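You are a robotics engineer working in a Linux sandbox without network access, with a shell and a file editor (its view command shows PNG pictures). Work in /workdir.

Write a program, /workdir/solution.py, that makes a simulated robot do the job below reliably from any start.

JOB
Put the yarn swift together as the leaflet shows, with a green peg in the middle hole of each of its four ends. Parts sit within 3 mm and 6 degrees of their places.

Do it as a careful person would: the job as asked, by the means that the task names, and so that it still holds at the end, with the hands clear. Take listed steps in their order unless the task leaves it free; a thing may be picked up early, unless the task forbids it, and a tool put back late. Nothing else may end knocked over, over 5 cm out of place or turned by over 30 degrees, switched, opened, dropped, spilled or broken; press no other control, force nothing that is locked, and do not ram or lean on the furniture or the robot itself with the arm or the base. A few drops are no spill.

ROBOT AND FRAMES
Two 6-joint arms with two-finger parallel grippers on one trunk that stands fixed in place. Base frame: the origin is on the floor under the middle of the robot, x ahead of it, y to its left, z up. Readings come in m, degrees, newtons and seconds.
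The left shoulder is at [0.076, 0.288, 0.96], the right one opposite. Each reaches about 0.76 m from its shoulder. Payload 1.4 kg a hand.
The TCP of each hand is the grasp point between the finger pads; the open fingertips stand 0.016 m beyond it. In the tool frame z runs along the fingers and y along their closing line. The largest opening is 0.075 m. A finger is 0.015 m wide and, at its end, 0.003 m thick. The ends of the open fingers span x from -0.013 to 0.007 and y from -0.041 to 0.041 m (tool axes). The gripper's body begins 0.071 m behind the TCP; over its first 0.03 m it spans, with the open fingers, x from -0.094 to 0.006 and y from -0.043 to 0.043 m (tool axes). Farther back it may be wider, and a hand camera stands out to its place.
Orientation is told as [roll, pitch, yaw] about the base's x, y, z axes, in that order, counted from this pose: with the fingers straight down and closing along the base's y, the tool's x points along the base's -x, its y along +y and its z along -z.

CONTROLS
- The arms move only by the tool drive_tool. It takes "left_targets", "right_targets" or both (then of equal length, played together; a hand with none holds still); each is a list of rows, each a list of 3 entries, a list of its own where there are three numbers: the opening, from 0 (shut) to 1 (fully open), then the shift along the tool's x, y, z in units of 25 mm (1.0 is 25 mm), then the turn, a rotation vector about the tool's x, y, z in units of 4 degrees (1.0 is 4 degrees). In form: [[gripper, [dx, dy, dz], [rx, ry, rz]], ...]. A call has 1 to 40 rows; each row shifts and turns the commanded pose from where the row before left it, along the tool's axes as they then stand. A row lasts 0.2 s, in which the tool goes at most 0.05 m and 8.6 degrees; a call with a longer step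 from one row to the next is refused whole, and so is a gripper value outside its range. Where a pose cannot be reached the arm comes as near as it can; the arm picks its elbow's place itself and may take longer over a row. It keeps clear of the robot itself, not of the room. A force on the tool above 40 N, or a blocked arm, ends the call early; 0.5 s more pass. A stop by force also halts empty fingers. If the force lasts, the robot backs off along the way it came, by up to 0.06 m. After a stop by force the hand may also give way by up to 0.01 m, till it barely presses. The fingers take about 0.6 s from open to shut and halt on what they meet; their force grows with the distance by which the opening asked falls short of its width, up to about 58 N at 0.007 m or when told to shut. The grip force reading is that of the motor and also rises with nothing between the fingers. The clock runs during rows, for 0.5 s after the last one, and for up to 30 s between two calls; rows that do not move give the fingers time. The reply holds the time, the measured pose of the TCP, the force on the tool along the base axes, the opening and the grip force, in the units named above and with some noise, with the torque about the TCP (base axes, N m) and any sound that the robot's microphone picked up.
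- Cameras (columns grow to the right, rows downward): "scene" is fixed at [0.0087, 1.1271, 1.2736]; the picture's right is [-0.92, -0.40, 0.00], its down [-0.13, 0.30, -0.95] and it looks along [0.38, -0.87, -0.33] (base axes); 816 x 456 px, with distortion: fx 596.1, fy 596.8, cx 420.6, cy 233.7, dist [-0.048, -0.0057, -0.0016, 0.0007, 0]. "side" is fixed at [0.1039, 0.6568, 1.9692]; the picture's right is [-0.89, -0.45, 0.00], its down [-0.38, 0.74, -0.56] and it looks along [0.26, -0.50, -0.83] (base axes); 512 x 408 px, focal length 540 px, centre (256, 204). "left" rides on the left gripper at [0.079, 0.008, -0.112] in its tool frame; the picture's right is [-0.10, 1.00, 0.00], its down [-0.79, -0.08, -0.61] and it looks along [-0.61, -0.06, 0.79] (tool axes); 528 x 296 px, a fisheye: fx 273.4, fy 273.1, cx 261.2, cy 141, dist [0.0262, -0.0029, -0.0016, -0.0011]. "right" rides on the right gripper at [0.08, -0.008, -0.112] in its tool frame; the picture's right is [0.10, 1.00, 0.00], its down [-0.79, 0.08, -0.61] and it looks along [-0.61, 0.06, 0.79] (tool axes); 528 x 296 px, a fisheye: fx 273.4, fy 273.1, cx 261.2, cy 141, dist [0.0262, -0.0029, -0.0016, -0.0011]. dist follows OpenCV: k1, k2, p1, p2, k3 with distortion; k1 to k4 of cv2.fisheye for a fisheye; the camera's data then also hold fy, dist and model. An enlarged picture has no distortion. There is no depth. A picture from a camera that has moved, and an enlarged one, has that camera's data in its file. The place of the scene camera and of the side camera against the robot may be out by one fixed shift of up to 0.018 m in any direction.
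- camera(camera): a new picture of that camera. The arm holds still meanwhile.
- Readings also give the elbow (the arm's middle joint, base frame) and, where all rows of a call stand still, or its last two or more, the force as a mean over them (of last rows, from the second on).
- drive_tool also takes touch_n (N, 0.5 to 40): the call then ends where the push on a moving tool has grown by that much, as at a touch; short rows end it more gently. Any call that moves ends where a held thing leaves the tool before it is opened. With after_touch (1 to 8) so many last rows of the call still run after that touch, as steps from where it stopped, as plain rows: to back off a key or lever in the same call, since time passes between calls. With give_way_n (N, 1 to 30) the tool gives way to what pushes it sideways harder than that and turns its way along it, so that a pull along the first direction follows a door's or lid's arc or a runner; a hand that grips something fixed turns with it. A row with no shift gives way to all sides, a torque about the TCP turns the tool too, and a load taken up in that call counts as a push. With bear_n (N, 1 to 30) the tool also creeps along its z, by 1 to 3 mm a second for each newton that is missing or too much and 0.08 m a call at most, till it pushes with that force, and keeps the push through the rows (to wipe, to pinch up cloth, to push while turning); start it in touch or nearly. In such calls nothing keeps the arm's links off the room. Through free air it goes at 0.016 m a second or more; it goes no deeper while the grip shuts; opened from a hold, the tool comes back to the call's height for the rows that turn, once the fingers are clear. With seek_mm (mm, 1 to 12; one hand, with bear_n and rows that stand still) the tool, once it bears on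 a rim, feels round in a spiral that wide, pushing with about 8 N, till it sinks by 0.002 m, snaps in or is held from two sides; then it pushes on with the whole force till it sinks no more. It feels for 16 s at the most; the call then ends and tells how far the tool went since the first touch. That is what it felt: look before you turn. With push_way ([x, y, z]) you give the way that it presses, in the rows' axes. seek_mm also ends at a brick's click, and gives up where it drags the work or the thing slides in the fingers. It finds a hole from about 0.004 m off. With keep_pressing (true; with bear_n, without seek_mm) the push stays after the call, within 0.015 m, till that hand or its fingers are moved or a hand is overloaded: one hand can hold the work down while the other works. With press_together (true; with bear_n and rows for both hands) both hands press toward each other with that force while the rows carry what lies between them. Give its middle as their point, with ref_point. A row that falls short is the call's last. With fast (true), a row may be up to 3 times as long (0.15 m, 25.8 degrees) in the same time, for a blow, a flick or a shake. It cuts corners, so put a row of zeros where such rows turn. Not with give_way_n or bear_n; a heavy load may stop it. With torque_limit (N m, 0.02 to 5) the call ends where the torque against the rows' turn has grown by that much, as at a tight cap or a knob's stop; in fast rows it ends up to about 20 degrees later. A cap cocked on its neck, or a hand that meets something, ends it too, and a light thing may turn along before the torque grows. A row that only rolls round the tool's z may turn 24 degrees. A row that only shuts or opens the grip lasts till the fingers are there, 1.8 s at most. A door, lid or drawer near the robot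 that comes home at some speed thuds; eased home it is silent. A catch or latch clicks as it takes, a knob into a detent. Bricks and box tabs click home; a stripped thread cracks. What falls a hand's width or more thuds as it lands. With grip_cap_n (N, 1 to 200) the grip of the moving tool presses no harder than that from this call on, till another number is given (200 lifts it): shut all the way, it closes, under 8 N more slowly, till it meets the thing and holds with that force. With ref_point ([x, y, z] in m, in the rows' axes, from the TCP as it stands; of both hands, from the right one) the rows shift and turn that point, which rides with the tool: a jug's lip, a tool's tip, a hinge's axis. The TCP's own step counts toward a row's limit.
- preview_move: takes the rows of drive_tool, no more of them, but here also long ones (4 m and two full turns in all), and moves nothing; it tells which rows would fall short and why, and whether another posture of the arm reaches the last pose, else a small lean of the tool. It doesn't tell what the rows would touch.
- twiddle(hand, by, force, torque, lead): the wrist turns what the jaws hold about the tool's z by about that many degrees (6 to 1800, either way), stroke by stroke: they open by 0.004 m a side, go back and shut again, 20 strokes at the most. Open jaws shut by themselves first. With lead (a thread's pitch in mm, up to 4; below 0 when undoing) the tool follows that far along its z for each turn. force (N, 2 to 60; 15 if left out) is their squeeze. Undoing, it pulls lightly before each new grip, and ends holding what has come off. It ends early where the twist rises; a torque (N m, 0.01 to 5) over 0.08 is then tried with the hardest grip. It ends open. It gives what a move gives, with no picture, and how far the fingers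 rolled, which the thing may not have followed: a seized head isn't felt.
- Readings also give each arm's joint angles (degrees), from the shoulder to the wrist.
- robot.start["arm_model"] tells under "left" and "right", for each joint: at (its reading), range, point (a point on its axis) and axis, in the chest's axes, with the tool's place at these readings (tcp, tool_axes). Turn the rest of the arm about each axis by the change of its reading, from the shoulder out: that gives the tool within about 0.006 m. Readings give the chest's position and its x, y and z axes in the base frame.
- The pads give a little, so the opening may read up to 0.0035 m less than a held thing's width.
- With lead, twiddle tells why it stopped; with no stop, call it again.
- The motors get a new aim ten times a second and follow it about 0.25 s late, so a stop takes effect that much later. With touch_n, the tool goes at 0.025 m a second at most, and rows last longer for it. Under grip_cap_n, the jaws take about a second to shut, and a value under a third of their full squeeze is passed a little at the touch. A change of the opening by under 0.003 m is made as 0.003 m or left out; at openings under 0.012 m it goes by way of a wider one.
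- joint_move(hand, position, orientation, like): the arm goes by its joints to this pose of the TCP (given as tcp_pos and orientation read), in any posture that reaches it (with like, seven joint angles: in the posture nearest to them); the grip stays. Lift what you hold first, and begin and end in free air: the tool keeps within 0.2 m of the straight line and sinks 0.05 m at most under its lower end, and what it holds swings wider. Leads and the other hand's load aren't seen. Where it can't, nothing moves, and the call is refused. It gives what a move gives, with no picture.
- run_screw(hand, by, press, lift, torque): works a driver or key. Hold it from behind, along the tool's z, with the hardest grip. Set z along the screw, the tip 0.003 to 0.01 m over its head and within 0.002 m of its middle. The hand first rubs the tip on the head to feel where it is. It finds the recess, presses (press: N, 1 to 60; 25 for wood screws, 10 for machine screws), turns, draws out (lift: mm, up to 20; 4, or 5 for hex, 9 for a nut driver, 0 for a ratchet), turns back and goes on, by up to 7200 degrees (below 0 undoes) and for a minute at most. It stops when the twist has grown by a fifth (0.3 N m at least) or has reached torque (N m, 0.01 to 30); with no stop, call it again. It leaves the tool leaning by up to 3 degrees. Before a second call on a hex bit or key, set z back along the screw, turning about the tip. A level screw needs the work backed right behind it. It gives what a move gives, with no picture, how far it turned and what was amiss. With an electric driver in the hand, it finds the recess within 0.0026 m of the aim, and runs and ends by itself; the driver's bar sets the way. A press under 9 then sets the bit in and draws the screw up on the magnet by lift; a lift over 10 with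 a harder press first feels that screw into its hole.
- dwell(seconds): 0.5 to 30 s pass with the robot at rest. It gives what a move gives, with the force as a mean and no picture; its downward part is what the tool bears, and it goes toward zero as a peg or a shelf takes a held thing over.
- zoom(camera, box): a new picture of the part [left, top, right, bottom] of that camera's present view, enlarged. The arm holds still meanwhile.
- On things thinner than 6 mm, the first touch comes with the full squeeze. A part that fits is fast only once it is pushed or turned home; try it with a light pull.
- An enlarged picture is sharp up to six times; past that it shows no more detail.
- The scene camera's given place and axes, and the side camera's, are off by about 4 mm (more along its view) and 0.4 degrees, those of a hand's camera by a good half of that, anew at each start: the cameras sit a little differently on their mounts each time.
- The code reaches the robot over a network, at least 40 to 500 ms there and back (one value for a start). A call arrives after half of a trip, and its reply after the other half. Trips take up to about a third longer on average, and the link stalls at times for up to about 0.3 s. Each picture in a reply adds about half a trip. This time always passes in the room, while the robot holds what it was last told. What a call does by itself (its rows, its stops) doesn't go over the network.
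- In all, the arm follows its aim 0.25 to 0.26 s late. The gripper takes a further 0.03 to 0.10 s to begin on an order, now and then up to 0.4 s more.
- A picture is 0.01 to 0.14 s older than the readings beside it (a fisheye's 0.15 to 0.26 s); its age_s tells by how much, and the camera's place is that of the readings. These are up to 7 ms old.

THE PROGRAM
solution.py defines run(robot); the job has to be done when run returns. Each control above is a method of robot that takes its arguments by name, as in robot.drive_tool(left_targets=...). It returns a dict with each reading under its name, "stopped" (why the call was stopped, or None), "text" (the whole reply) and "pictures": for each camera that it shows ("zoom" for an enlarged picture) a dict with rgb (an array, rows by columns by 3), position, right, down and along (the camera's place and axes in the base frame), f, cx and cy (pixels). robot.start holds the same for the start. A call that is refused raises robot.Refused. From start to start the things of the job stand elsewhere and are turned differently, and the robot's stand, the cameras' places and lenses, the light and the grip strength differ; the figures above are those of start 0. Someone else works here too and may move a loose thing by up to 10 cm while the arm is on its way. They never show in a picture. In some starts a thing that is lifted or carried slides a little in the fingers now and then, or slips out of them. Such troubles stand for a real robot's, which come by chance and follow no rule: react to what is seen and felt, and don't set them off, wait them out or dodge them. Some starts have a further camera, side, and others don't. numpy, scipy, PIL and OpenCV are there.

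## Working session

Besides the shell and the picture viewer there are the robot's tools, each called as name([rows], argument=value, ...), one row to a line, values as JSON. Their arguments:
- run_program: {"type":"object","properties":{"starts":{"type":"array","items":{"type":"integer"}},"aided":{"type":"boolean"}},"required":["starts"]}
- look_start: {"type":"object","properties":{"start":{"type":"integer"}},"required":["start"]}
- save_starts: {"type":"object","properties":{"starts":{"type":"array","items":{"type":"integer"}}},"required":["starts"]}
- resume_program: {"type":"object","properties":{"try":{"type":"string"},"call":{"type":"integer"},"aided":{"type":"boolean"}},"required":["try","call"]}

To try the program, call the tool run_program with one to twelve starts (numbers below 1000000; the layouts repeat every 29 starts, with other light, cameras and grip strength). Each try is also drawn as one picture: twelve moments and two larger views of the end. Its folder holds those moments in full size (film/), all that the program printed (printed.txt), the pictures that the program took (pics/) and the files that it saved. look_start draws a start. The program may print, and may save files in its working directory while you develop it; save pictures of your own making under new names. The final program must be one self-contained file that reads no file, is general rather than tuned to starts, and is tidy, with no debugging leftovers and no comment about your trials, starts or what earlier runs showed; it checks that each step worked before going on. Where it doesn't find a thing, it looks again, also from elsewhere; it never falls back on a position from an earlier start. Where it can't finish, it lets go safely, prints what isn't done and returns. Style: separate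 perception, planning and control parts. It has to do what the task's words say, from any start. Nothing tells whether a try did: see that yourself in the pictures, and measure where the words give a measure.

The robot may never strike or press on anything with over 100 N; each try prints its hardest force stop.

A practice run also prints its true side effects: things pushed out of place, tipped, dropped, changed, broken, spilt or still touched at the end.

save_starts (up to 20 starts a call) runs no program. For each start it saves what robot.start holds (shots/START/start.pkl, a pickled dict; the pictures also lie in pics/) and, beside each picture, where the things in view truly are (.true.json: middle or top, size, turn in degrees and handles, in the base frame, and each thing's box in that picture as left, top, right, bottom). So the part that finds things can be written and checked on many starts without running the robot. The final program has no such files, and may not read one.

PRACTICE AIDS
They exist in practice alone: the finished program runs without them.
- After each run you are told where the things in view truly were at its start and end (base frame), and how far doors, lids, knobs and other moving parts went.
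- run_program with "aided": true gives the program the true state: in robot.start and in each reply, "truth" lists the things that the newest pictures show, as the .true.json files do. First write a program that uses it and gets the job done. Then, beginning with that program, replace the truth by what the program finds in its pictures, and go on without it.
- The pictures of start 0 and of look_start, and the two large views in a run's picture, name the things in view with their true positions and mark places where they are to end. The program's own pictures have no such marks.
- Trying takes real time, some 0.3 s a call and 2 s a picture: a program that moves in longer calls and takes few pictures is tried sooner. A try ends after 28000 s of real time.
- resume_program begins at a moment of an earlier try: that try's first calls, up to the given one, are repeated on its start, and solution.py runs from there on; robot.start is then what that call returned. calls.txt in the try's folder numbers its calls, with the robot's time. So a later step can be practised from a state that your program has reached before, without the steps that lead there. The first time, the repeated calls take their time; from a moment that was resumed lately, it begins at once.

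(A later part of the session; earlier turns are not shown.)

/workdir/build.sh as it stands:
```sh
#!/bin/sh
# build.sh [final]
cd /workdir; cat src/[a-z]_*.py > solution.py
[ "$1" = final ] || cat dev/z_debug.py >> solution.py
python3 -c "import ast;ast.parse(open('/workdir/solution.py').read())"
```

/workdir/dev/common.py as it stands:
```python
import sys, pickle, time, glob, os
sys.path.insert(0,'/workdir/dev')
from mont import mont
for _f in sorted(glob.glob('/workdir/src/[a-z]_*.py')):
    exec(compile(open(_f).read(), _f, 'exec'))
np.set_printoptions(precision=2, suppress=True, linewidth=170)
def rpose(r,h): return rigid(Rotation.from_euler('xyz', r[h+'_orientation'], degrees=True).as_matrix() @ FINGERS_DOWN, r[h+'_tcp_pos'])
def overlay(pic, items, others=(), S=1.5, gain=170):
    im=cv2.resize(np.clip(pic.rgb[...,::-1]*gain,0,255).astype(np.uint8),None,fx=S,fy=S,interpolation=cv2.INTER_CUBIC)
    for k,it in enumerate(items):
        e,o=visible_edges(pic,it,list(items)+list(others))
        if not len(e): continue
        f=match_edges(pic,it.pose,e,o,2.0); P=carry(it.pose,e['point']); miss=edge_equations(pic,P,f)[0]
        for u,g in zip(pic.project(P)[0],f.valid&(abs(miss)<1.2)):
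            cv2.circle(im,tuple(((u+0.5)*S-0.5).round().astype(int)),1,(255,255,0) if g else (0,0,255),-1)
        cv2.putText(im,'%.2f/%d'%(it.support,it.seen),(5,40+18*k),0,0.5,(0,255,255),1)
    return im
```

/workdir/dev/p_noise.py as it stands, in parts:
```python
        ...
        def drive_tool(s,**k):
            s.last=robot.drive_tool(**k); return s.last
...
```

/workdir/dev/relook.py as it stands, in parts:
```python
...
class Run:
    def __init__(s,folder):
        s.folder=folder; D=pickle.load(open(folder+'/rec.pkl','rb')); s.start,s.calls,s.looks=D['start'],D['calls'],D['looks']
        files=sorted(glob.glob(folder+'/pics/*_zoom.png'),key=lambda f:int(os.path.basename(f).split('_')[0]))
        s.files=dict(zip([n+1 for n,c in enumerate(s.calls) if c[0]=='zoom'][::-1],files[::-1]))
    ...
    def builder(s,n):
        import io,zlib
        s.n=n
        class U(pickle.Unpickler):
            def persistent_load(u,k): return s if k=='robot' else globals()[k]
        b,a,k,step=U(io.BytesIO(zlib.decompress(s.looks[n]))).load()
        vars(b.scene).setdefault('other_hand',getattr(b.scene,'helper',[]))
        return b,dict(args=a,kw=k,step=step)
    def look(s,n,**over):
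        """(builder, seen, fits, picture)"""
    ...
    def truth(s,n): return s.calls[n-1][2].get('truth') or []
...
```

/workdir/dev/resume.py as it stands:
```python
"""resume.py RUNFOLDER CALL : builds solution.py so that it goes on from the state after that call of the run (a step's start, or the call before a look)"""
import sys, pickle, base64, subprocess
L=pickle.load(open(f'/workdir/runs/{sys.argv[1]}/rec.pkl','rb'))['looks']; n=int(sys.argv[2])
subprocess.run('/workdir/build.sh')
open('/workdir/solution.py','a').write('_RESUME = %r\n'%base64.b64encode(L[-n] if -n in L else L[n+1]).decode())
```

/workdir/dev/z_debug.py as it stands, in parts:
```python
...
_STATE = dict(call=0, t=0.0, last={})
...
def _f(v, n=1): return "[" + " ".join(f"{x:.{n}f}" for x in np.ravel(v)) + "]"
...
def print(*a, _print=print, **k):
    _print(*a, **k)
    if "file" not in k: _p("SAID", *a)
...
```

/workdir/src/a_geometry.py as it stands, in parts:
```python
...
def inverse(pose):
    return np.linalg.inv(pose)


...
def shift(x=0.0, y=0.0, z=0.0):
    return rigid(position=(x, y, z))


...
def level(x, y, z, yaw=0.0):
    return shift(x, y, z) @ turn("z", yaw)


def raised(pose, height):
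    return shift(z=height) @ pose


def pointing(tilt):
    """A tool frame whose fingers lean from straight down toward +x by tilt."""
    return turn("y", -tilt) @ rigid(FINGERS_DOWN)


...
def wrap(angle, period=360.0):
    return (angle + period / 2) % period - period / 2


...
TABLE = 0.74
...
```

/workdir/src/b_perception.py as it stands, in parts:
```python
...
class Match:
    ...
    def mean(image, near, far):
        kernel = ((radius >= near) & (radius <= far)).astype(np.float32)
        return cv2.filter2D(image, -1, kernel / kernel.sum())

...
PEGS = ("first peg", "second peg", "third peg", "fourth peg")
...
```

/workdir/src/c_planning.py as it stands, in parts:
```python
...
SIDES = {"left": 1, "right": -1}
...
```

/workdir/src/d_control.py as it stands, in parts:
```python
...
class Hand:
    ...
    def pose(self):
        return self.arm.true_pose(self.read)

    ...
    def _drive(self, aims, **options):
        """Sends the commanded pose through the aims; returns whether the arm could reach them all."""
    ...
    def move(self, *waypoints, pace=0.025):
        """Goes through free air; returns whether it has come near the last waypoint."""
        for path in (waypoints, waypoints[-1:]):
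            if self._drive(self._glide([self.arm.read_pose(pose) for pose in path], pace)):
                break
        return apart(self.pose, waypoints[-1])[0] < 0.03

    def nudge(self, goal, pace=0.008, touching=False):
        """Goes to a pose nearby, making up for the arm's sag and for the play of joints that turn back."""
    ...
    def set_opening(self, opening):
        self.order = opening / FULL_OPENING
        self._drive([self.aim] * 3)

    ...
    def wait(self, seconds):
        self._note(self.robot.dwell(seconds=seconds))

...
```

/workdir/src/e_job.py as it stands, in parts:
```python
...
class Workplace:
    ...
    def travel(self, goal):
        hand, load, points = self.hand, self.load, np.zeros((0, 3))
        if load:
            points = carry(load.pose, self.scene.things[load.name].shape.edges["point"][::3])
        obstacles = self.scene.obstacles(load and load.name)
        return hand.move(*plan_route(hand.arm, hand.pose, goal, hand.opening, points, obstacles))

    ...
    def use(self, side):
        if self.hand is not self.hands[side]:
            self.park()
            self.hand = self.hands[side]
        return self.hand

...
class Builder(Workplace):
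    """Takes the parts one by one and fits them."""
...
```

```bash
cd /workdir; cat dev/p_release.py | head -70; sed -n 304,330p runs/060_start183/trace.txt | cut -c1-170
```

```text
import numpy as np
def show(tag,r):
    T=[t for t in r.get('truth') or [] if np.hypot(t['centre'][0]-0.458,t['centre'][1]+0.03)<0.15]
    print(tag,' | '.join('%s y%.0f t%.0f'%([round(1000*c) for c in t['centre']],t['yaw'],t['tilt']) for t in T if t['name'][-3:] in('ase','peg') or t['name'][-3:]=='arm' and t['tilt']>90),r['right_gripper_width'],round(r['right_tcp_pos'][2]*1000,1),file=F,flush=True)
F=open('log.txt','w')
def run(robot):
    c,s=np.cos(np.radians(28)),np.sin(np.radians(28))
    up=np.array([s,0,-c])/25
    def go(tag,g,*dz,**o): show(tag,robot.drive_tool(right_targets=[[g,(up*d).tolist(),[0,0,0]] for d in dz],**o))
    def wait(n=4):
        for k in range(n): show('  wait',robot.dwell(seconds=0.5))
    go('raise',0,7,0)
    go('open',40/75,0)
    wait()
    go('shut',0,0); go('push',0,-7,0); go('open',40/75,0); wait()
    go('shut',0,0); go('raise',0,8,0); go('open',40/75,0); wait()
    go('shut',0,0,grip_cap_n=6); go('push',0,-7,0); go('open',40/75,0); wait()
    go('shut',0,0); go('raise',0,8,0); go('open',40/75,0); wait()
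    for k in range(5): go('rise',40/75,18,0)
    for k in range(6): show('  wait',robot.dwell(seconds=3))
STEP second peg #303 seat [0.318 -0.011 0.789] yaw 11 errors [0.4 0.0 0.2 0.6 -0.3 -2.8][4 -2 1] [-0.6 0.1 -0.6 -2.3 2.0 -0.8][-7 -4 -2]
TAKE second peg #303 t=500.9 right tilt 35 x0 spins 0 30 cost 6 at [0.484 -0.310 0.764]
     jaw 40 -> 39.4
  #306 r p296 W[4 -1] grasp[-0.3 2.5 102.5][0.6 0.2 -0.0] spin-3.0
     nudge err[-0.1 -0.6 -1.7] lag[0.4 -1.2 -0.6] F[0 -1 0] w39.4
  #308 r p297 W[4 -1] grasp[-0.9 -0.8 60.8][-0.1 -0.2 -0.1] spin-3.0
     nudge err[0.0 1.6 0.6] lag[0.7 -0.5 1.2] F[-1 -1 -0] w39.4
  #310 r p287 W[4 1] grasp[1.3 -0.4 -0.1][-0.2 -0.4 0.3] spin-3.0
     jaw 0 -> 14.4
  #313 r p294 W[4 2] h8.7 m[153.2 -303.4] l1.0 t0.0 above10.8 dt[9.00 9.00] spin-3.0
   > steady left tilt 28 spin 330
TAKE third peg #313 t=516.5 left tilt 28 x0 spins 330 330 cost 2 at [0.524 0.031 0.788]
     jaw 40 -> 39.8
  #316 l p496 lo99 up99 p399 W[4 1] spin-3.4
     nudge err[0.2 -0.6 4.2] lag[-0.8 -1.5 1.2] F[1 -0 -0] w39.8
  #318 l ba99 p499 ft99 lo99 up99 p399 W[3 1] spin-3.1
     nudge err[-0.1 -1.3 -2.7] lag[-0.4 -1.7 -2.8] F[0 1 -0] w39.8
  #320 l ba91 ft99 lo99 up99 p395 W[4 2] spin-3.2
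     nudge err[-1.5 -1.3 -1.9] lag[-0.5 -2.4 0.3] F[-1 -0 -1] w39.8
  #322 l ba91 ft99 lo99 up99 p396 W[4 2] spin-3.2
     nudge err[2.1 -1.9 1.2] lag[1.4 -1.8 2.4] F[1 0 1] w39.8
  #324 l ba95 ft99 lo99 up99 p398 W[4 1] spin-3.1
     nudge err[-0.3 -1.3 0.3] lag[0.2 -0.3 1.2] F[3 -1 -0] w39.8
  #326 l ba92 ft99 lo99 up99 p394 W[4 2] spin-3.2
     jaw soft -> 14.8
  #329 l ba95 ft99 lo99 up99 p399 W[4 2] h0.5 m[-0.0 0.2] l1.3 t0.0 above0.5 dt[-0.16 -0.19] spin-3.0
     nudge err[-1.0 0.0 0.4] lag[0.1 0.4 0.4] F[1 1 1] w14.4
```

```bash
cd /workdir; cat > solution.py <<'E'
def run(robot):
    Z=[0,0,0]
    for cap in (1,2,3,6):
        r=robot.drive_tool(left_targets=[[1.0,Z,Z]]*2,grip_cap_n=200); out=[(r['time_s'],r['left_gripper_width'])]
        for k in range(9):
            r=robot.drive_tool(left_targets=[[0.0,[0.01*(-1)**k,0,0],Z]],grip_cap_n=cap); out.append((r['time_s'],r['left_gripper_width']))
        print(cap,' '.join('%.2f:%.1f'%(t-out[0][0],1000*w) for t,w in out))
    for cap in (1,3,200):
        r=robot.drive_tool(left_targets=[[40/75,Z,Z]]*2,grip_cap_n=200); out=[(r['time_s'],r['left_gripper_width'])]
        for w in (30,24,21,18,15,12):
            r=robot.drive_tool(left_targets=[[w/75,Z,Z]],grip_cap_n=cap); out.append((r['time_s'],r['left_gripper_width']))
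        print('steps',cap,' '.join('%.2f:%.1f'%(t-out[0][0],1000*w) for t,w in out))
    print(r['text'])
E
```

```text
(no output)
```

resume_program(try="runs/060_start183", call=303, aided=true)

```text
start 183: the program ran to its end; ended at 581 s after 61 calls; force stops 0; side effects: none; picture: runs/061_start183/film.png
truly, at the start (base frame, m): swift base middle [0.408, -0.045, 0.77], turned 162.0 degrees; dark cross foot middle [0.454, 0.302, 0.763], turned 2.0 degrees; bearing disc middle [0.612, -0.124, 0.749], turned -95.0 degrees; swift arm middle [0.452, 0.382, 0.763], turned 2.0 degrees; swift arm middle [0.449, 0.462, 0.763], turned 2.0 degrees; green yarn peg middle [0.378, -0.213, 0.798], turned -88.0 degrees; green yarn peg middle [0.38, -0.313, 0.798], turned -88.0 degrees; green yarn peg middle [0.478, -0.21, 0.798], turned -88.0 degrees; green yarn peg middle [0.48, -0.31, 0.798], turned -88.0 degrees; swift peg board middle [0.479, -0.27, 0.752], turned -88.0 degrees; swift bar board middle [0.452, 0.382, 0.747], turned -88.0 degrees
truly, at the end (base frame, m): swift base middle [0.418, 0.008, 0.77], turned 104.0 degrees; dark cross foot middle [0.418, 0.008, 0.749], turned 14.0 degrees; bearing disc middle [0.417, 0.009, 0.764], turned -49.0 degrees; swift arm middle [0.417, 0.009, 0.779], turned -79.0 degrees; swift arm middle [0.417, 0.008, 0.779], turned 11.0 degrees; green yarn peg middle [0.52, 0.028, 0.822], turned -91.0 degrees; green yarn peg middle [0.438, -0.095, 0.822], turned -60.0 degrees; green yarn peg middle [0.396, 0.112, 0.822], turned -57.0 degrees; green yarn peg middle [0.48, -0.31, 0.798], turned -88.0 degrees; swift peg board middle [0.478, -0.27, 0.752], turned -88.0 degrees; swift bar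 board middle [0.452, 0.382, 0.747], turned -88.0 degrees; yarn swift leaflet middle [0.783, 0.112, 0.873], turned -96.0 degrees
truly, parts that move: closet door slides from 0 (shut) to 880 (open) mm: 880 at the start, 880 to 880 on the way, 880 at the end
1 0.00:74.9 5.50:0.0 6.40:0.0 7.30:0.0 8.10:0.0 9.00:0.0 9.90:0.0 10.80:0.0 11.70:0.0 12.60:0.0
2 0.00:74.9 5.30:0.0 6.20:0.0 7.10:0.0 8.00:0.0 8.90:0.0 9.80:0.0 10.60:0.0 11.50:0.0 12.40:0.0
3 0.00:74.9 5.50:0.0 6.40:0.0 7.20:0.0 8.10:0.0 9.00:0.0 9.90:0.0 10.80:0.0 11.70:0.0 12.60:0.0
6 0.00:74.9 5.70:0.0 6.60:0.0 7.50:0.0 8.30:0.0 9.20:0.0 10.10:0.0 11.00:0.0 11.90:0.0 12.70:0.0
steps 1 0.00:40.2 1.10:28.1 2.00:24.2 3.40:21.1 4.80:17.2 6.20:16.0 7.10:10.1
steps 3 0.00:40.2 1.30:30.0 2.20:24.2 3.10:21.1 4.50:17.2 5.40:12.9 6.70:12.9
steps 200 0.00:40.2 1.10:30.0 2.00:24.2 2.90:21.1 4.30:17.9 5.60:14.8 6.50:12.1
time_s: 581.4
left_tcp_pos: [0.2416, 0.3409, 1.0212]
left_orientation: [-0.2, -10.6, 2.3]
left_force: [-0.2, 0.5, 0.6]
left_mean force: [-0.04, -0.14, 0.08]
left_wrist_torque: [-0.02, -0.03, -0.02]
left_gripper_width: 0.0121
left_grasp_force: 0.1
left_joint angles: [-12.2, -17.9, 0.0, 109.3, 78.2, 88.0, -9.7]
left_elbow: [0.0, 0.2871, 1.211]
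right_tcp_pos: [0.4437, -0.0975, 0.9243]
right_orientation: [-2.6, -16.4, 27.4]
right_force: [0.3, -0.3, 0.1]
right_mean force: [-0.11, 0.13, -0.37]
right_wrist_torque: [0.01, 0.03, 0.01]
right_gripper_width: 0.0394
right_grasp_force: 0.0
right_joint angles: [28.8, 31.2, 0.0, 76.8, 55.6, 93.0, 1.3]
right_elbow: [0.1968, -0.2239, 1.1861]
left joints allow a turn about the tool's z of: [120.0, -140.0]
chest position: [0.0, -0.0001, 0.96]
chest axes: [[1.0, 0.0, 0.0], [0.0, 1.0, 0.0], [0.0, 0.0, 1.0]]
```

```bash
cd /workdir; ./build.sh; cd dev; cat > t99.py <<'E'
"""soft grips: offset seen before, jaw-centre error seen after, hand motion, true peg motion"""
from relook import *
out=[]
for f in sorted(sum([glob.glob('/workdir/runs/'+p+'_start*') for p in sys.argv[1].split(',')],[])):
    R=Run(f)
    for n,c in enumerate(R.calls,1):
        if c[1].get('grip_cap_n')!=3 or n+2 not in R.looks: continue
        side='left' if 'left_targets' in c[1] else 'right'
        b1,L=R.builder(n+2); name=b1.load.name
        if name not in PEGS: continue
        try:
            b0,seen,_,q=R.look(n-1)
            b2,seen2,_,q=R.look(n+2)
        except Exception as e: print(f,n,e); continue
        def loc(b):
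            P=inverse(b.hand.pose)@b.scene.things[name].pose; a=P[:3,2]; p=P[:3,3]; p=p-(p@a)*a
            return 1000*p[1],np.degrees(a[1]),1000*p[0]
        y0,r0,x0=loc(b0); y2,r2,x2=loc(b2)
        h0=b0.hand.read; h1=rpose(c[2],side); h2=rpose(R.calls[n][2],side)
        m1=1000*(inverse(h0)@h1)[:3,3]; m2=1000*(inverse(h0)@h2)[:3,3]
        # peg motion as the camera saw it
        pm=1000*((b2.scene.things[name].pose-b0.scene.things[name].pose)@[0,0,0.045,1])[:3]@b0.hand.pose[:3,1]
        def peg(m):
            T=[t for t in R.truth(m) if 'yarn peg' in t['name']]
            return np.array(min(T,key=lambda t:np.linalg.norm(np.array(t['centre'])-h0[:3,3]))['centre'])
        dy=1000*(peg(n+1)-peg(n-1))@h0[:3,1]
        out.append((y0,y2,r0,r2,m1[1],m2[1],dy,pm))
        print(f[-12:],n,side[0],'before y%5.1f r%5.1f after y%5.1f r%5.1f'%(y0,r0,y2,r2),'hand',m1,m2,'true dy %.1f seen %.1f'%(dy,pm),flush=True)
A=np.array(out); print('mean',A.mean(0),'std',A.std(0)); print(np.corrcoef(np.c_[A,A[:,1]-A[:,0]].T))
E
time python3 t99.py 060,059 | cut -c1-170
```

```text
059_start155 196 l before y -0.6 r  0.3 after y  0.0 r  0.4 hand [-4.16  0.73  0.8 ] [-4.02  0.46  0.71] true dy 0.0 seen 0.7
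059_start155 269 l before y  0.3 r -0.2 after y  0.2 r  0.3 hand [-2.66  1.01 -1.14] [-1.61  1.2   0.84] true dy 0.0 seen 0.3
059_start155 320 l before y -0.2 r  0.2 after y -0.0 r  0.1 hand [-1.15  0.09 -1.08] [-1.39  0.36 -0.79] true dy 0.0 seen 0.5
059_start156 281 l before y -0.5 r -0.4 after y -0.1 r  0.3 hand [ 0.23 -0.09  2.2 ] [0.25 0.   2.19] true dy 1.0 seen 0.6
059_start156 340 l before y  0.5 r -0.1 after y  0.4 r -0.7 hand [-0.56 -0.51  1.35] [-0.24 -0.36  1.46] true dy 0.0 seen -0.5
059_start156 387 l before y  0.5 r -0.0 after y  0.1 r -0.1 hand [ 1.6  -0.26  2.73] [ 1.56 -0.21  2.86] true dy 0.0 seen -0.6
059_start157 204 l before y -0.4 r -0.1 after y  0.1 r  0.6 hand [0.69 0.01 1.07] [0.62 0.01 1.  ] true dy 0.0 seen 0.4
059_start157 263 l before y  0.2 r  0.0 after y  0.0 r  0.3 hand [-2.91  0.57 -1.05] [-2.8   0.53 -1.13] true dy 0.0 seen 0.3
059_start157 334 l before y -0.5 r  0.0 after y -0.0 r  0.3 hand [ 0.41 -0.42  1.82] [-0.14 -0.59  1.69] true dy 0.0 seen -0.0
059_start158 224 l before y -0.4 r -0.2 after y -0.0 r -0.3 hand [-1.88 -0.48  1.31] [-1.86 -0.38  1.3 ] true dy -0.2 seen -0.2
059_start158 291 l before y -0.5 r  0.2 after y  0.3 r  0.4 hand [-2.42  0.27 -0.27] [-2.5   0.55 -0.35] true dy 0.7 seen 0.7
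059_start158 350 l before y  0.4 r -0.2 after y -0.4 r -0.1 hand [0.48 1.05 3.22] [1.82 2.27 2.57] true dy 0.9 seen 0.7
059_start159 263 r before y  0.6 r -0.1 after y -0.0 r -1.1 hand [1.39 0.12 1.69] [1.59 0.14 1.92] true dy -1.0 seen -0.9
059_start159 331 l before y -0.6 r -0.1 after y -0.2 r  0.1 hand [-0.37  0.09  0.93] [-0.63 -0.15  1.05] true dy 0.1 seen 0.1
059_start159 386 l before y -0.7 r -0.0 after y -0.1 r -0.1 hand [0.35 0.03 2.16] [ 2.69 -0.23  1.64] true dy 0.9 seen 0.4
059_start160 239 l before y  0.6 r -0.1 after y  0.2 r  0.4 hand [-1.38 -0.17  0.69] [-1.27  0.05  0.71] true dy 0.7 seen 0.1
059_start160 302 l before y -0.4 r  0.3 after y -0.2 r  0.0 hand [ 0.62 -0.35  1.08] [ 0.71 -0.13  1.15] true dy 1.4 seen 0.3
059_start160 355 l before y  0.5 r -0.1 after y  0.0 r -0.3 hand [-0.53  0.42 -0.39] [-0.57  0.3  -0.34] true dy 0.0 seen 0.5
059_start161 214 l before y  0.3 r  0.1 after y  0.1 r  0.6 hand [0.61 0.74 1.83] [0.67 0.61 1.82] true dy 1.0 seen 0.6
059_start161 285 l before y  0.1 r -0.1 after y -0.2 r -0.7 hand [-1.18 -0.97 -0.12] [-1.1  -0.61 -0.06] true dy -0.9 seen -0.3
059_start161 360 l before y -0.7 r  0.2 after y  0.1 r -0.1 hand [-1.03  0.12 -0.74] [-1.03  0.12 -0.74] true dy 1.0 seen 0.7
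059_start162 260 l before y  0.5 r  0.2 after y  0.1 r -0.1 hand [-0.17  0.72  1.36] [-0.15  0.58  1.33] true dy 0.0 seen -0.2
059_start162 319 l before y  0.6 r -0.0 after y -0.1 r -0.2 hand [2.31 0.11 3.54] [1.93 0.27 2.93] true dy 0.0 seen -0.5
059_start162 376 l before y -0.5 r -0.1 after y -0.1 r -0.0 hand [1.14 0.68 1.16] [1.09 0.6  1.18] true dy 1.4 seen 0.4
059_start163 211 l before y  0.1 r  0.0 after y -0.0 r -0.1 hand [-1.58  0.96 -0.05] [-1.67  0.55 -0.12] true dy 0.0 seen 0.2
059_start163 270 l before y  0.6 r -0.2 after y -0.1 r -0.4 hand [-1.04 -0.37 -1.36] [-1.   -0.42 -1.48] true dy -0.5 seen -0.8
059_start163 321 l before y -0.5 r  0.3 after y  0.2 r  0.4 hand [ 0.57 -0.02  1.87] [0.6  0.2  1.87] true dy 0.8 seen 0.9
059_start175 225 l before y  0.3 r -0.1 after y  0.2 r -0.2 hand [0.02 0.5  1.99] [0.04 0.36 1.99] true dy -1.4 seen 0.0
059_start175 272 l before y  0.0 r  0.1 after y -0.2 r -0.1 hand [0.93 0.4  1.89] [0.95 0.19 1.67] true dy -0.6 seen -0.4
059_start175 325 l before y  0.6 r -0.1 after y  0.2 r  0.2 hand [-0.36  0.38  2.5 ] [-0.27  0.36  2.22] true dy -1.3 seen -0.7
059_start176 242 l before y  0.6 r  0.1 after y -0.1 r -0.3 hand [ 0.2  -0.26  3.12] [ 0.29 -0.08  3.05] true dy -0.9 seen -0.9
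059_start176 299 l before y -0.2 r -0.0 after y -0.3 r -0.3 hand [-0.99 -0.3   1.11] [-0.95 -0.44  1.1 ] true dy 0.0 seen -0.0
059_start176 354 l before y  0.7 r  0.1 after y  0.1 r -0.6 hand [-2.93 -0.53 -1.5 ] [-2.82 -0.79 -1.43] true dy -0.9 seen -0.8
060_start158 213 l before y  0.1 r -0.1 after y -0.0 r -0.0 hand [2.4  1.07 3.09] [2.4  1.61 3.28] true dy 1.0 seen 0.7
060_start158 272 l before y -0.7 r -0.1 after y -0.2 r -0.4 hand [-1.41  0.08 -0.06] [-1.52 -0.4   0.06] true dy -0.9 seen -0.4
060_start158 333 l before y  0.3 r -0.2 after y  0.3 r -0.2 hand [-0.16  0.63  2.32] [-0.01  0.96  2.26] true dy 0.0 seen 0.0
060_start159 236 l before y  0.6 r  0.1 after y -0.3 r -0.4 hand [-0.54  0.1   1.35] [-0.85  0.05  1.46] true dy 0.0 seen -0.7
060_start159 296 l before y -0.2 r  0.1 after y -0.3 r -0.1 hand [ 0.36 -0.21  1.69] [ 0.44 -0.26  1.66] true dy 0.9 seen -0.2
060_start159 345 l before y  0.6 r -0.2 after y  0.2 r  0.2 hand [1.58 0.75 1.52] [1.48 0.33 1.26] true dy 0.0 seen 0.2
060_start174 251 l before y -0.2 r  0.2 after y -0.0 r -0.2 hand [-0.02 -0.48  0.45] [-0.02 -0.43  0.66] true dy -1.4 seen -0.6
060_start174 320 l before y -0.5 r  0.1 after y  0.4 r -0.7 hand [-1.48 -0.6   0.67] [-1.47 -0.88  0.67] true dy -1.4 seen -0.7
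060_start174 386 l before y  0.1 r -0.1 after y -0.4 r  0.1 hand [0.19 0.72 1.22] [0.22 0.86 1.2 ] true dy 0.0 seen -0.6
060_start177 239 l before y -0.1 r -0.0 after y  0.2 r  0.1 hand [-0.01 -0.45  0.88] [ 0.05 -0.31  0.97] true dy 0.6 seen -0.0
060_start177 290 l before y  0.4 r  0.1 after y -0.4 r -0.2 hand [ 0.39 -0.64  0.91] [ 0.34 -0.86  0.92] true dy 0.0 seen -1.3
060_start177 341 l before y  0.3 r  0.1 after y  0.2 r  0.2 hand [0.62 0.13 1.62] [0.72 0.22 1.8 ] true dy 0.0 seen 0.3
060_start178 261 l before y  0.2 r  0.0 after y -0.1 r -0.0 hand [ 0.57 -0.12  3.85] [ 0.56 -0.07  4.06] true dy 0.1 seen -0.1
060_start178 358 l before y -0.3 r -0.0 after y  0.6 r  1.0 hand [-0.92 -0.56  0.46] [-0.97 -0.63  0.51] true dy 0.7 seen 0.4
060_start178 430 l before y  0.5 r -0.2 after y -0.2 r  0.1 hand [-1.05  0.88 -0.44] [-2.05 -0.47  0.07] true dy -1.9 seen -1.3
060_start179 281 l before y -0.6 r  0.1 after y  0.1 r  0.0 hand [-0.77 -0.63 -0.33] [-0.43 -0.63 -0.39] true dy 0.0 seen 0.0
060_start179 332 l before y  0.4 r -0.0 after y -0.1 r  0.1 hand [0.97 0.48 0.93] [0.96 0.19 0.93] true dy 0.0 seen 0.1
060_start179 389 l before y -0.4 r  0.0 after y  0.1 r -0.1 hand [-1.24 -1.18 -0.73] [-1.64 -1.08 -1.81] true dy -1.9 seen -0.7
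060_start180 233 l before y  0.1 r -0.2 after y  0.0 r -0.6 hand [ 0.65 -0.42  0.79] [ 0.65 -0.42  0.79] true dy 0.0 seen -0.2
060_start180 292 l before y -0.2 r -0.3 after y  0.1 r -0.0 hand [0.51 1.45 1.22] [0.64 1.16 1.28] true dy 1.0 seen 1.3
060_start180 397 l before y  0.2 r  0.1 after y -0.3 r -0.3 hand [ 1.76 -0.9   0.62] [ 1.63 -1.04  0.67] true dy -0.7 seen -1.1
060_start181 207 l before y  0.3 r -0.2 after y  0.3 r  0.3 hand [ 0.52 -0.36  1.27] [ 0.49 -0.22  1.29] true dy 0.0 seen -0.2
060_start181 254 l before y -0.0 r  0.1 after y -0.3 r  0.6 hand [1.   0.7  2.68] [1.15 0.5  2.52] true dy 1.0 seen 0.6
060_start181 307 l before y -0.3 r  0.1 after y  0.0 r  0.3 hand [0.95 0.57 1.35] [0.89 0.36 1.38] true dy 0.0 seen 0.5
060_start182 214 l before y  0.7 r -0.1 after y  0.1 r -0.2 hand [0.57 0.06 1.01] [0.52 0.33 1.07] true dy 0.0 seen -0.3
060_start182 273 l before y -0.6 r  0.3 after y -0.3 r -0.4 hand [ 1.79 -0.31  0.69] [ 1.8  -0.45  0.68] true dy 0.0 seen -0.2
060_start182 338 l before y -0.3 r  0.0 after y  0.0 r  0.7 hand [-2.57  0.61 -2.33] [-2.92  0.62 -3.16] true dy 1.0 seen 0.2
060_start183 223 l before y  0.3 r -0.0 after y  0.3 r -0.0 hand [ 0.35 -1.07  1.25] [ 0.24 -1.29  1.22] true dy 0.0 seen -0.8
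060_start183 268 l before y  0.7 r -0.0 after y -0.4 r  0.0 hand [ 0.35 -0.61  2.09] [-0.14 -0.77  2.39] true dy -1.5 seen -1.3
060_start183 327 l before y -0.6 r -0.2 after y  0.1 r  0.2 hand [0.79 0.33 2.17] [0.89 0.15 2.47] true dy 1.2 seen 1.0
060_start184 197 l before y  0.3 r  0.0 after y -0.0 r  0.0 hand [0.83 0.41 2.15] [0.83 0.41 2.15] true dy 0.1 seen -0.0
060_start184 252 l before y -0.0 r -0.2 after y  0.3 r  0.4 hand [0.26 0.16 0.95] [-0.12 -0.66  0.91] true dy 0.6 seen -0.2
060_start184 305 l before y -0.0 r  0.1 after y -0.3 r -0.1 hand [ 1.86 -0.83  1.8 ] [ 1.78 -0.94  1.84] true dy -1.0 seen -1.3
060_start185 286 l before y -0.7 r -0.1 after y  0.0 r -0.3 hand [-1.79 -0.17 -2.31] [-2.07 -0.26 -1.86] true dy -0.7 seen -0.1
060_start185 335 l before y -0.4 r -0.4 after y  0.4 r  0.3 hand [0.23 0.47 2.47] [0.36 0.48 2.19] true dy 0.7 seen 0.3
060_start185 394 l before y -0.4 r  0.2 after y -0.1 r  0.5 hand [0.96 1.68 2.94] [1.18 1.41 2.32] true dy 1.4 seen 0.6
mean [ 0.02 -0.   -0.02 -0.01  0.09  0.04  0.01 -0.07] std [0.44 0.22 0.15 0.38 0.61 0.66 0.79 0.6 ]
[[ 1.   -0.05 -0.22 -0.25  0.05  0.08 -0.31 -0.46 -0.9 ]
 [-0.05  1.   -0.19  0.26 -0.01 -0.    0.1   0.29  0.48]
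 [-0.22 -0.19  1.    0.06 -0.13 -0.11  0.04  0.    0.11]
 [-0.25  0.26  0.06  1.    0.36  0.3   0.48  0.51  0.34]
 [ 0.05 -0.01 -0.13  0.36  1.    0.88  0.4   0.56 -0.05]
 [ 0.08 -0.   -0.11  0.3   0.88  1.    0.48  0.63 -0.08]
 [-0.31  0.1   0.04  0.48  0.4   0.48  1.    0.74  0.32]
 [-0.46  0.29  0.    0.51  0.56  0.63  0.74  1.    0.53]
 [-0.9   0.48  0.11  0.34 -0.05 -0.08  0.32  0.53  1.  ]]
real	1m23.900s
user	1m20.296s
sys	0m0.608s
```

```bash
cd /workdir; python3 dev/resume.py 060_start183 303; cat >> solution.py <<'E'
def _probe(self):
    hand=self.use("left"); rng=np.random.default_rng(0)
    hand.set_opening(0.04)
    home=level(0.50,0.16,TABLE+0.2,-40)@pointing(20)
    self.travel(home)
    for k in range(9):
        hand.move(raised(home,0.05))
        hand.nudge(shift(*rng.normal(0,0.002,3))@home)
        if k%2: hand.nudge(shift(*rng.normal(0,0.001,3))@home)
        h0=hand.read; t0=_STATE['t']; s=''
        def note(tag):
            nonlocal s
            s+=' %s%.1f'%(tag,_STATE['t']-t0)+_f(1000*(inverse(h0)@hand.read)[:3,3])
        if k%3==0:
            for j in range(3): hand._drive([hand.aim]); note('z')
        elif k%3==1:
            for j in range(3): hand.wait(1.0); note('w')
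        else:
            hand._drive([hand.aim]*12); note('Z')
        hand.order=0.0; hand._drive([hand.aim],grip_cap_n=3); note('S')
        hand._drive([hand.aim],grip_cap_n=200); note('F')
        hand.wait(2.0); note('w')
        hand.set_opening(0.04); note('O')
        print(s)
Builder.build=_probe
E
```

```text
(no output)
```

resume_program(try="runs/060_start183", call=303, aided=true)

```text
start 183: the program ran to its end; ended at 672 s after 83 calls; force stops 0; side effects: none; picture: runs/062_start183/film.png
truly, at the start (base frame, m): swift base middle [0.408, -0.045, 0.77], turned 162.0 degrees; dark cross foot middle [0.454, 0.302, 0.763], turned 2.0 degrees; bearing disc middle [0.612, -0.124, 0.749], turned -95.0 degrees; swift arm middle [0.452, 0.382, 0.763], turned 2.0 degrees; swift arm middle [0.449, 0.462, 0.763], turned 2.0 degrees; green yarn peg middle [0.378, -0.213, 0.798], turned -88.0 degrees; green yarn peg middle [0.38, -0.313, 0.798], turned -88.0 degrees; green yarn peg middle [0.478, -0.21, 0.798], turned -88.0 degrees; green yarn peg middle [0.48, -0.31, 0.798], turned -88.0 degrees; swift peg board middle [0.479, -0.27, 0.752], turned -88.0 degrees; swift bar board middle [0.452, 0.382, 0.747], turned -88.0 degrees
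truly, at the end (base frame, m): swift base middle [0.418, 0.008, 0.77], turned 104.0 degrees; dark cross foot middle [0.418, 0.008, 0.749], turned 14.0 degrees; bearing disc middle [0.417, 0.009, 0.764], turned -49.0 degrees; swift arm middle [0.417, 0.009, 0.779], turned -79.0 degrees; swift arm middle [0.417, 0.008, 0.779], turned 11.0 degrees; green yarn peg middle [0.52, 0.028, 0.822], turned -91.0 degrees; green yarn peg middle [0.438, -0.095, 0.822], turned -60.0 degrees; green yarn peg middle [0.396, 0.112, 0.822], turned -57.0 degrees; green yarn peg middle [0.48, -0.31, 0.798], turned -88.0 degrees; closet door middle [0.327, -0.666, 1.056], slid to 0.88 (shut 0.0, open 0.88); swift bar board middle [0.452, 0.382, 0.747], turned -88.0 degrees; swift peg board middle [0.478, -0.27, 0.752], turned -88.0 degrees
truly, parts that move: closet door slides from 0 (shut) to 880 (open) mm: 880 at the start, 880 to 880 on the way, 880 at the end
 z1.1[0.0 0.0 0.0] z2.2[0.1 -0.1 -0.0] z3.3[0.1 -0.1 -0.0] S6.5[0.0 -0.7 -1.4] F7.6[0.0 -0.7 -1.4] w10.3[-0.0 -0.7 -1.5] O12.1[-0.6 -1.1 -2.2]
 w1.7[0.1 0.1 0.1] w3.4[0.1 0.1 0.1] w5.0[0.2 0.2 0.1] S8.3[1.7 0.7 3.1] F9.4[1.7 0.7 3.1] w12.1[1.8 0.6 3.1] O13.9[1.9 0.6 3.1]
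 Z3.3[0.0 -0.1 -0.1] S6.6[0.4 1.2 -1.8] F7.7[-0.1 -0.1 -1.6] w10.3[-0.2 -0.1 -1.6] O12.2[-0.2 -0.2 -1.6]
 z1.1[-0.0 -0.0 -0.1] z2.1[-0.0 -0.0 -0.1] z3.2[0.0 0.1 -0.1] S6.5[-0.0 0.7 0.6] F7.6[-0.0 0.7 0.6] w10.3[0.1 0.8 0.6] O12.0[0.9 0.9 1.9]
 w1.7[0.1 -0.1 -0.0] w3.4[0.1 -0.1 -0.0] w5.1[0.1 0.0 -0.0] S8.4[-1.0 1.0 -3.5] F9.4[-1.0 1.0 -3.5] w12.1[-1.0 1.0 -3.5] O13.8[-1.3 0.8 -3.1]
 Z3.3[0.3 0.5 0.1] S6.6[-0.9 1.3 -0.6] F7.7[-0.9 1.3 -0.6] w10.3[-0.9 1.2 -0.7] O12.2[-0.8 1.0 -1.5]
 z1.1[0.1 -0.1 -0.0] z2.2[0.1 -0.1 -0.0] z3.3[0.1 -0.1 -0.0] S6.8[0.8 0.4 0.2] F7.8[0.8 0.4 0.2] w10.5[0.7 0.3 0.2] O12.2[0.2 0.3 0.2]
 w1.7[0.0 0.0 0.1] w3.4[0.1 0.1 0.1] w5.0[0.1 0.1 0.2] S8.3[0.9 -0.1 1.9] F9.4[0.9 -0.1 1.9] w12.1[0.9 -0.1 1.8] O14.1[0.3 -0.0 1.7]
 Z3.3[0.1 -0.1 -0.0] S6.6[-1.6 -0.3 -3.2] F7.7[-1.6 -0.3 -3.2] w10.4[-1.6 -0.3 -3.2] O12.1[-1.5 -0.2 -3.1]
The yarn swift is together.
```

```bash
cd /workdir; python3 dev/resume.py 060_start183 303; cat >> solution.py <<'E'
def _probe(self):
    hand=self.use("left"); rng=np.random.default_rng(1)
    hand.set_opening(0.04)
    home=level(0.50,0.16,TABLE+0.2,-40)@pointing(20)
    self.travel(home)
    for k in range(9):
        hand.move(raised(home,0.05))
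        hand.nudge(shift(*rng.normal(0,0.002,3))@home)
        h0=hand.read; t0=_STATE['t']; s='aim'+_f(1000*(inverse(h0)@hand.aim)[:3,3])
        def note(tag):
            nonlocal s,t0
            s+=' %s%.1f'%(tag,_STATE['t']-t0)+_f(1000*(inverse(h0)@hand.read)[:3,3]); t0=_STATE['t']
        def jaw(w,cap=200): hand.order=w/75; hand._drive([hand.aim],grip_cap_n=cap)
        for j in range(3):
            if k%3==0: jaw(0,3); note('S'); jaw(40); note('O')
            elif k%3==1: jaw(16); note('f'); jaw(40); note('O')
            else: jaw(20); note('n'); jaw(16); note('m')
        jaw(40)
        print(s)
Builder.build=_probe
E
```

```text
(no output)
```

resume_program(try="runs/060_start183", call=303, aided=true)

```text
start 183: the program ran to its end; ended at 651 s after 85 calls; force stops 0; side effects: none; picture: runs/063_start183/film.png
truly, at the start (base frame, m): swift base middle [0.408, -0.045, 0.77], turned 162.0 degrees; dark cross foot middle [0.454, 0.302, 0.763], turned 2.0 degrees; bearing disc middle [0.612, -0.124, 0.749], turned -95.0 degrees; swift arm middle [0.452, 0.382, 0.763], turned 2.0 degrees; swift arm middle [0.449, 0.462, 0.763], turned 2.0 degrees; green yarn peg middle [0.378, -0.213, 0.798], turned -88.0 degrees; green yarn peg middle [0.38, -0.313, 0.798], turned -88.0 degrees; green yarn peg middle [0.478, -0.21, 0.798], turned -88.0 degrees; green yarn peg middle [0.48, -0.31, 0.798], turned -88.0 degrees; swift peg board middle [0.479, -0.27, 0.752], turned -88.0 degrees; swift bar board middle [0.452, 0.382, 0.747], turned -88.0 degrees
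truly, at the end (base frame, m): swift base middle [0.418, 0.008, 0.77], turned 104.0 degrees; dark cross foot middle [0.418, 0.008, 0.749], turned 14.0 degrees; bearing disc middle [0.417, 0.009, 0.764], turned -49.0 degrees; swift arm middle [0.417, 0.009, 0.779], turned -79.0 degrees; swift arm middle [0.417, 0.008, 0.779], turned 11.0 degrees; green yarn peg middle [0.52, 0.028, 0.822], turned -91.0 degrees; green yarn peg middle [0.438, -0.095, 0.822], turned -60.0 degrees; green yarn peg middle [0.396, 0.112, 0.822], turned -57.0 degrees; green yarn peg middle [0.48, -0.31, 0.798], turned -88.0 degrees; closet door middle [0.327, -0.666, 1.056], slid to 0.88 (shut 0.0, open 0.88); swift bar board middle [0.452, 0.382, 0.747], turned -88.0 degrees; swift peg board middle [0.478, -0.27, 0.752], turned -88.0 degrees
truly, parts that move: closet door slides from 0 (shut) to 880 (open) mm: 880 at the start, 880 to 880 on the way, 880 at the end
aim[-0.4 -0.8 -2.3] S3.2[-0.7 -0.2 -0.7] O1.5[-0.1 -0.3 -0.8] S3.3[-0.9 -0.3 -2.2] O1.3[-0.9 -0.4 -2.0] S3.3[-0.6 -0.2 -1.1] O1.4[-0.6 -0.2 -1.1]
aim[-0.7 -0.6 -2.5] f1.3[0.3 0.1 -0.3] O1.3[-0.8 0.5 -0.2] f1.3[-0.3 0.3 -0.4] O1.3[-0.3 0.3 -1.1] f1.2[-0.4 0.2 -1.1] O1.3[-0.4 0.3 -1.1]
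aim[0.3 -0.4 -1.6] n1.3[0.4 -0.2 -0.1] m1.2[0.2 0.2 -0.2] n1.4[0.5 -0.3 0.8] m1.2[-0.6 -0.2 -0.8] n1.3[-0.7 -0.3 -0.8] m1.1[-0.6 -0.3 -0.8]
aim[-0.9 -0.2 -4.4] S3.3[-0.6 -0.2 -1.7] O1.3[-0.3 -0.2 -1.7] S3.3[-0.9 -0.4 -2.3] O1.5[-1.8 0.0 -3.5] S3.6[-2.0 0.8 -3.1] O1.3[-0.8 0.0 -1.6]
aim[-0.1 -0.6 -3.5] f1.3[-0.1 -0.3 0.0] O1.3[0.2 -0.5 0.2] f1.3[-1.4 -0.4 -2.3] O1.3[-1.5 -0.5 -2.1] f1.3[-1.3 -0.2 -2.2] O1.2[-1.4 -0.5 -2.1]
aim[1.4 -0.1 -1.0] n1.3[0.0 -0.1 -0.0] m1.2[1.4 0.2 1.1] n1.3[0.4 0.3 0.0] m1.3[0.4 0.4 0.2] n1.1[0.5 0.5 0.1] m1.3[0.5 0.5 0.1]
aim[-0.1 -1.5 -3.1] S3.2[-0.6 -0.2 -0.7] O1.5[-0.7 -0.3 -0.8] S3.3[-0.3 -0.4 -0.7] O1.3[-0.2 -0.3 -0.9] S3.1[-0.5 -0.5 -1.0] O1.6[-0.6 -0.4 -1.0]
aim[0.7 2.7 -4.0] f1.3[0.5 1.7 -0.4] O1.3[-0.3 1.9 -2.8] f1.2[-0.3 2.1 -1.5] O1.3[-0.2 2.2 -1.5] f1.3[-0.2 2.1 -1.6] O1.4[-0.2 2.1 -1.9]
aim[-0.2 -1.7 -3.9] n1.2[0.1 -0.1 -1.9] m1.1[-0.0 -0.2 -1.1] n1.3[0.2 -0.6 -1.3] m1.3[-0.4 -0.3 -3.3] n1.2[-0.4 -0.2 -3.3] m1.1[-0.4 -0.2 -3.3]
The yarn swift is together.
```

```bash
cd /workdir; ./build.sh; cd dev; cat > t100.py <<'E'
"""every call with loose pegs on the swift: did a loose peg turn in its hole (sign of shaking)? grouped by what the call did"""
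from relook import *
import collections,re
S=collections.defaultdict(lambda:[0,0,0]); ev=[]
for f in sorted(sum([glob.glob('/workdir/runs/'+p+'_start*') for p in sys.argv[1].split(',')],[])):
    if not os.path.exists(f+'/rec.pkl'): continue
    R=Run(f); prev=None; order={}; quiet=99
    for n,c in enumerate(R.calls,1):
        T=R.truth(n); b=[t for t in T if t['name'].endswith('base')]; arms=[t for t in T if t['name'].endswith('swift arm')]
        side='left' if 'left_targets' in c[1] else 'right' if 'right_targets' in c[1] else None
        kind=c[0]
        if side:
            o=c[1][side+'_targets'][0][0]
            kind='soft' if c[1].get('grip_cap_n')==3 else 'full' if c[1].get('grip_cap_n') else 'open' if o>order.get(side,1) else 'shut' if o<order.get(side,1) else 'move'
            order[side]=o
        if not b or len(arms)<2: continue
        o=np.array(b[0]['centre']); 
        tcps={s:np.array(c[2][s+'_tcp_pos']) for s in SIDES if s+'_tcp_pos' in c[2]}
        if tcps: last=tcps; widths={s:c[2][s+'_gripper_width'] for s in SIDES}
        pegs=[t for t in T if 'yarn peg' in t['name'] and np.linalg.norm((t['centre']-o)[:2])<0.13 and abs(t['centre'][2]-0.822)<0.012]
        loose=[t for t in pegs if all(np.linalg.norm(last[s]-t['centre'])>0.06 for s in last)]
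        if side and kind=='move':
            near=[t for t in T if 'yarn peg' in t['name'] and np.linalg.norm(last[side]-t['centre'])<0.06]
            kind='move-held-in' if near and widths[side]<0.017 and near[0]['centre'][2]<0.841 and np.linalg.norm((near[0]['centre']-o)[:2])<0.13 else 'move'
        if side and kind=='open' and np.linalg.norm((last[side]-o)[:2])>0.14: kind='open-far'
        cur=(o,arms[0]['yaw'],loose)
        if prev and prev[2]:
            spin=wrap(arms[0]['yaw']-prev[1],90); d=0
            for t in prev[2]:
                u=min(pegs,key=lambda u:np.linalg.norm(np.subtract(u['centre'],t['centre'])),default=None)
                d=max(d,99 if u is None or np.linalg.norm(np.subtract(u['centre'],t['centre']))>0.03 else abs(wrap(u['yaw']-t['yaw']-spin,360)))
            if quiet>3:
                S[kind][0]+=1; S[kind][1]+=d>2.5; S[kind][2]+=d>8
                if d>2.5: ev.append((f[-12:],n,kind,len(prev[2]),int(d),'base %.0f'%(1000*np.linalg.norm(o-prev[0]))))
            quiet=0 if d>2.5 else quiet+1
        prev=cur
for k,v in S.items(): print(k,v)
for e in ev: print(*e)
E
python3 t100.py 054,055,058,059,060
```

```text
zoom [3938, 1, 1]
move [3130, 1, 1]
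shut [234, 0, 0]
move-held-in [1246, 0, 0]
open [294, 3, 1]
soft [121, 3, 3]
full [117, 0, 0]
dwell [71, 0, 0]
open-far [1, 0, 0]
055_start126 382 open 1 13 base 1
055_start131 212 move 1 22 base 7
055_start131 345 open 1 5 base 1
055_start133 336 open 2 7 base 1
059_start158 350 soft 2 9 base 8
059_start159 240 zoom 1 15 base 1
059_start159 386 soft 2 99 base 1
060_start183 268 soft 1 12 base 3
```

```bash
cd /workdir/dev; python3 - <<'E'
s=open('t100.py').read()
s=s.replace("kind='soft' if c[1].get('grip_cap_n')==3 else 'full' if c[1].get('grip_cap_n') else","kind='cap%d'%c[1]['grip_cap_n'] if c[1].get('grip_cap_n') else")
s=s.replace("if side and kind=='open' and np.linalg.norm((last[side]-o)[:2])>0.14: kind='open-far'","if side and kind in('open','shut') and not any(np.linalg.norm(last[side]-t['centre'])<0.06 for t in pegs): kind+='-far'")
open('t100.py','w').write(s)
E
python3 t100.py 040,041,045,046,049,050; python3 t100.py 054,055,058,059,060 | head -12; for v in 12 13 14 15 16; do echo src_$v; grep -n -A6 "def shut_softly" ../bak/src_$v/d_control.py; done
```

```text
zoom [6059, 1, 0]
move [6337, 3, 2]
shut-far [265, 0, 0]
move-held-in [1208, 1, 1]
open [311, 8, 7]
shut [132, 2, 1]
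open-far [13, 1, 1]
dwell [56, 1, 1]
/040_start14 559 shut 2 47 base 2
/041_start35 275 open 1 99 base 8
/046_start64 359 open-far 3 99 base 7
/046_start70 339 open 3 5 base 0
/046_start72 298 move 1 22 base 10
/046_start75 384 open 3 99 base 3
/049_start65 254 open 1 10 base 1
/049_start65 288 move 1 99 base 6
/049_start65 418 dwell 1 99 base 6
/049_start65 497 move-held-in 1 75 base 1
050_start101 309 shut 1 4 base 1
050_start101 344 open 2 14 base 9
050_start101 401 move 1 4 base 1
050_start103 420 open 3 99 base 10
/050_start87 308 zoom 1 3 base 1
/050_start92 355 open 2 11 base 10
/050_start99 281 open 2 16 base 2
zoom [3938, 1, 1]
move [3130, 1, 1]
shut-far [234, 0, 0]
move-held-in [1246, 0, 0]
open [294, 3, 1]
cap3 [121, 3, 3]
cap200 [117, 0, 0]
dwell [71, 0, 0]
open-far [1, 0, 0]
055_start126 382 open 1 13 base 1
055_start131 212 move 1 22 base 7
055_start131 345 open 1 5 base 1
src_12
src_13
src_14
119:    def shut_softly(self):
120-        """Closes the fingers slowly until they touch, and only then squeezes."""
121-        self.order = 0.0
122-        for force in (SOFT_GRIP, FULL_GRIP):
123-            self._drive([self.aim], grip_cap_n=force)
124-
125-    def wait(self, seconds):
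src_15
119:    def shut_softly(self):
120-        """Closes the fingers slowly until they touch, and only then squeezes."""
121-        self.order = 0.0
122-        for force in (SOFT_GRIP, FULL_GRIP):
123-            self._drive([self.aim], grip_cap_n=force)
124-
125-    def wait(self, seconds):
src_16
119:    def shut_softly(self):
120-        """Closes the fingers slowly until they touch, and only then squeezes."""
121-        self.order = 0.0
122-        for force in (SOFT_GRIP, FULL_GRIP):
123-            self._drive([self.aim], grip_cap_n=force)
124-
125-    def wait(self, seconds):
```

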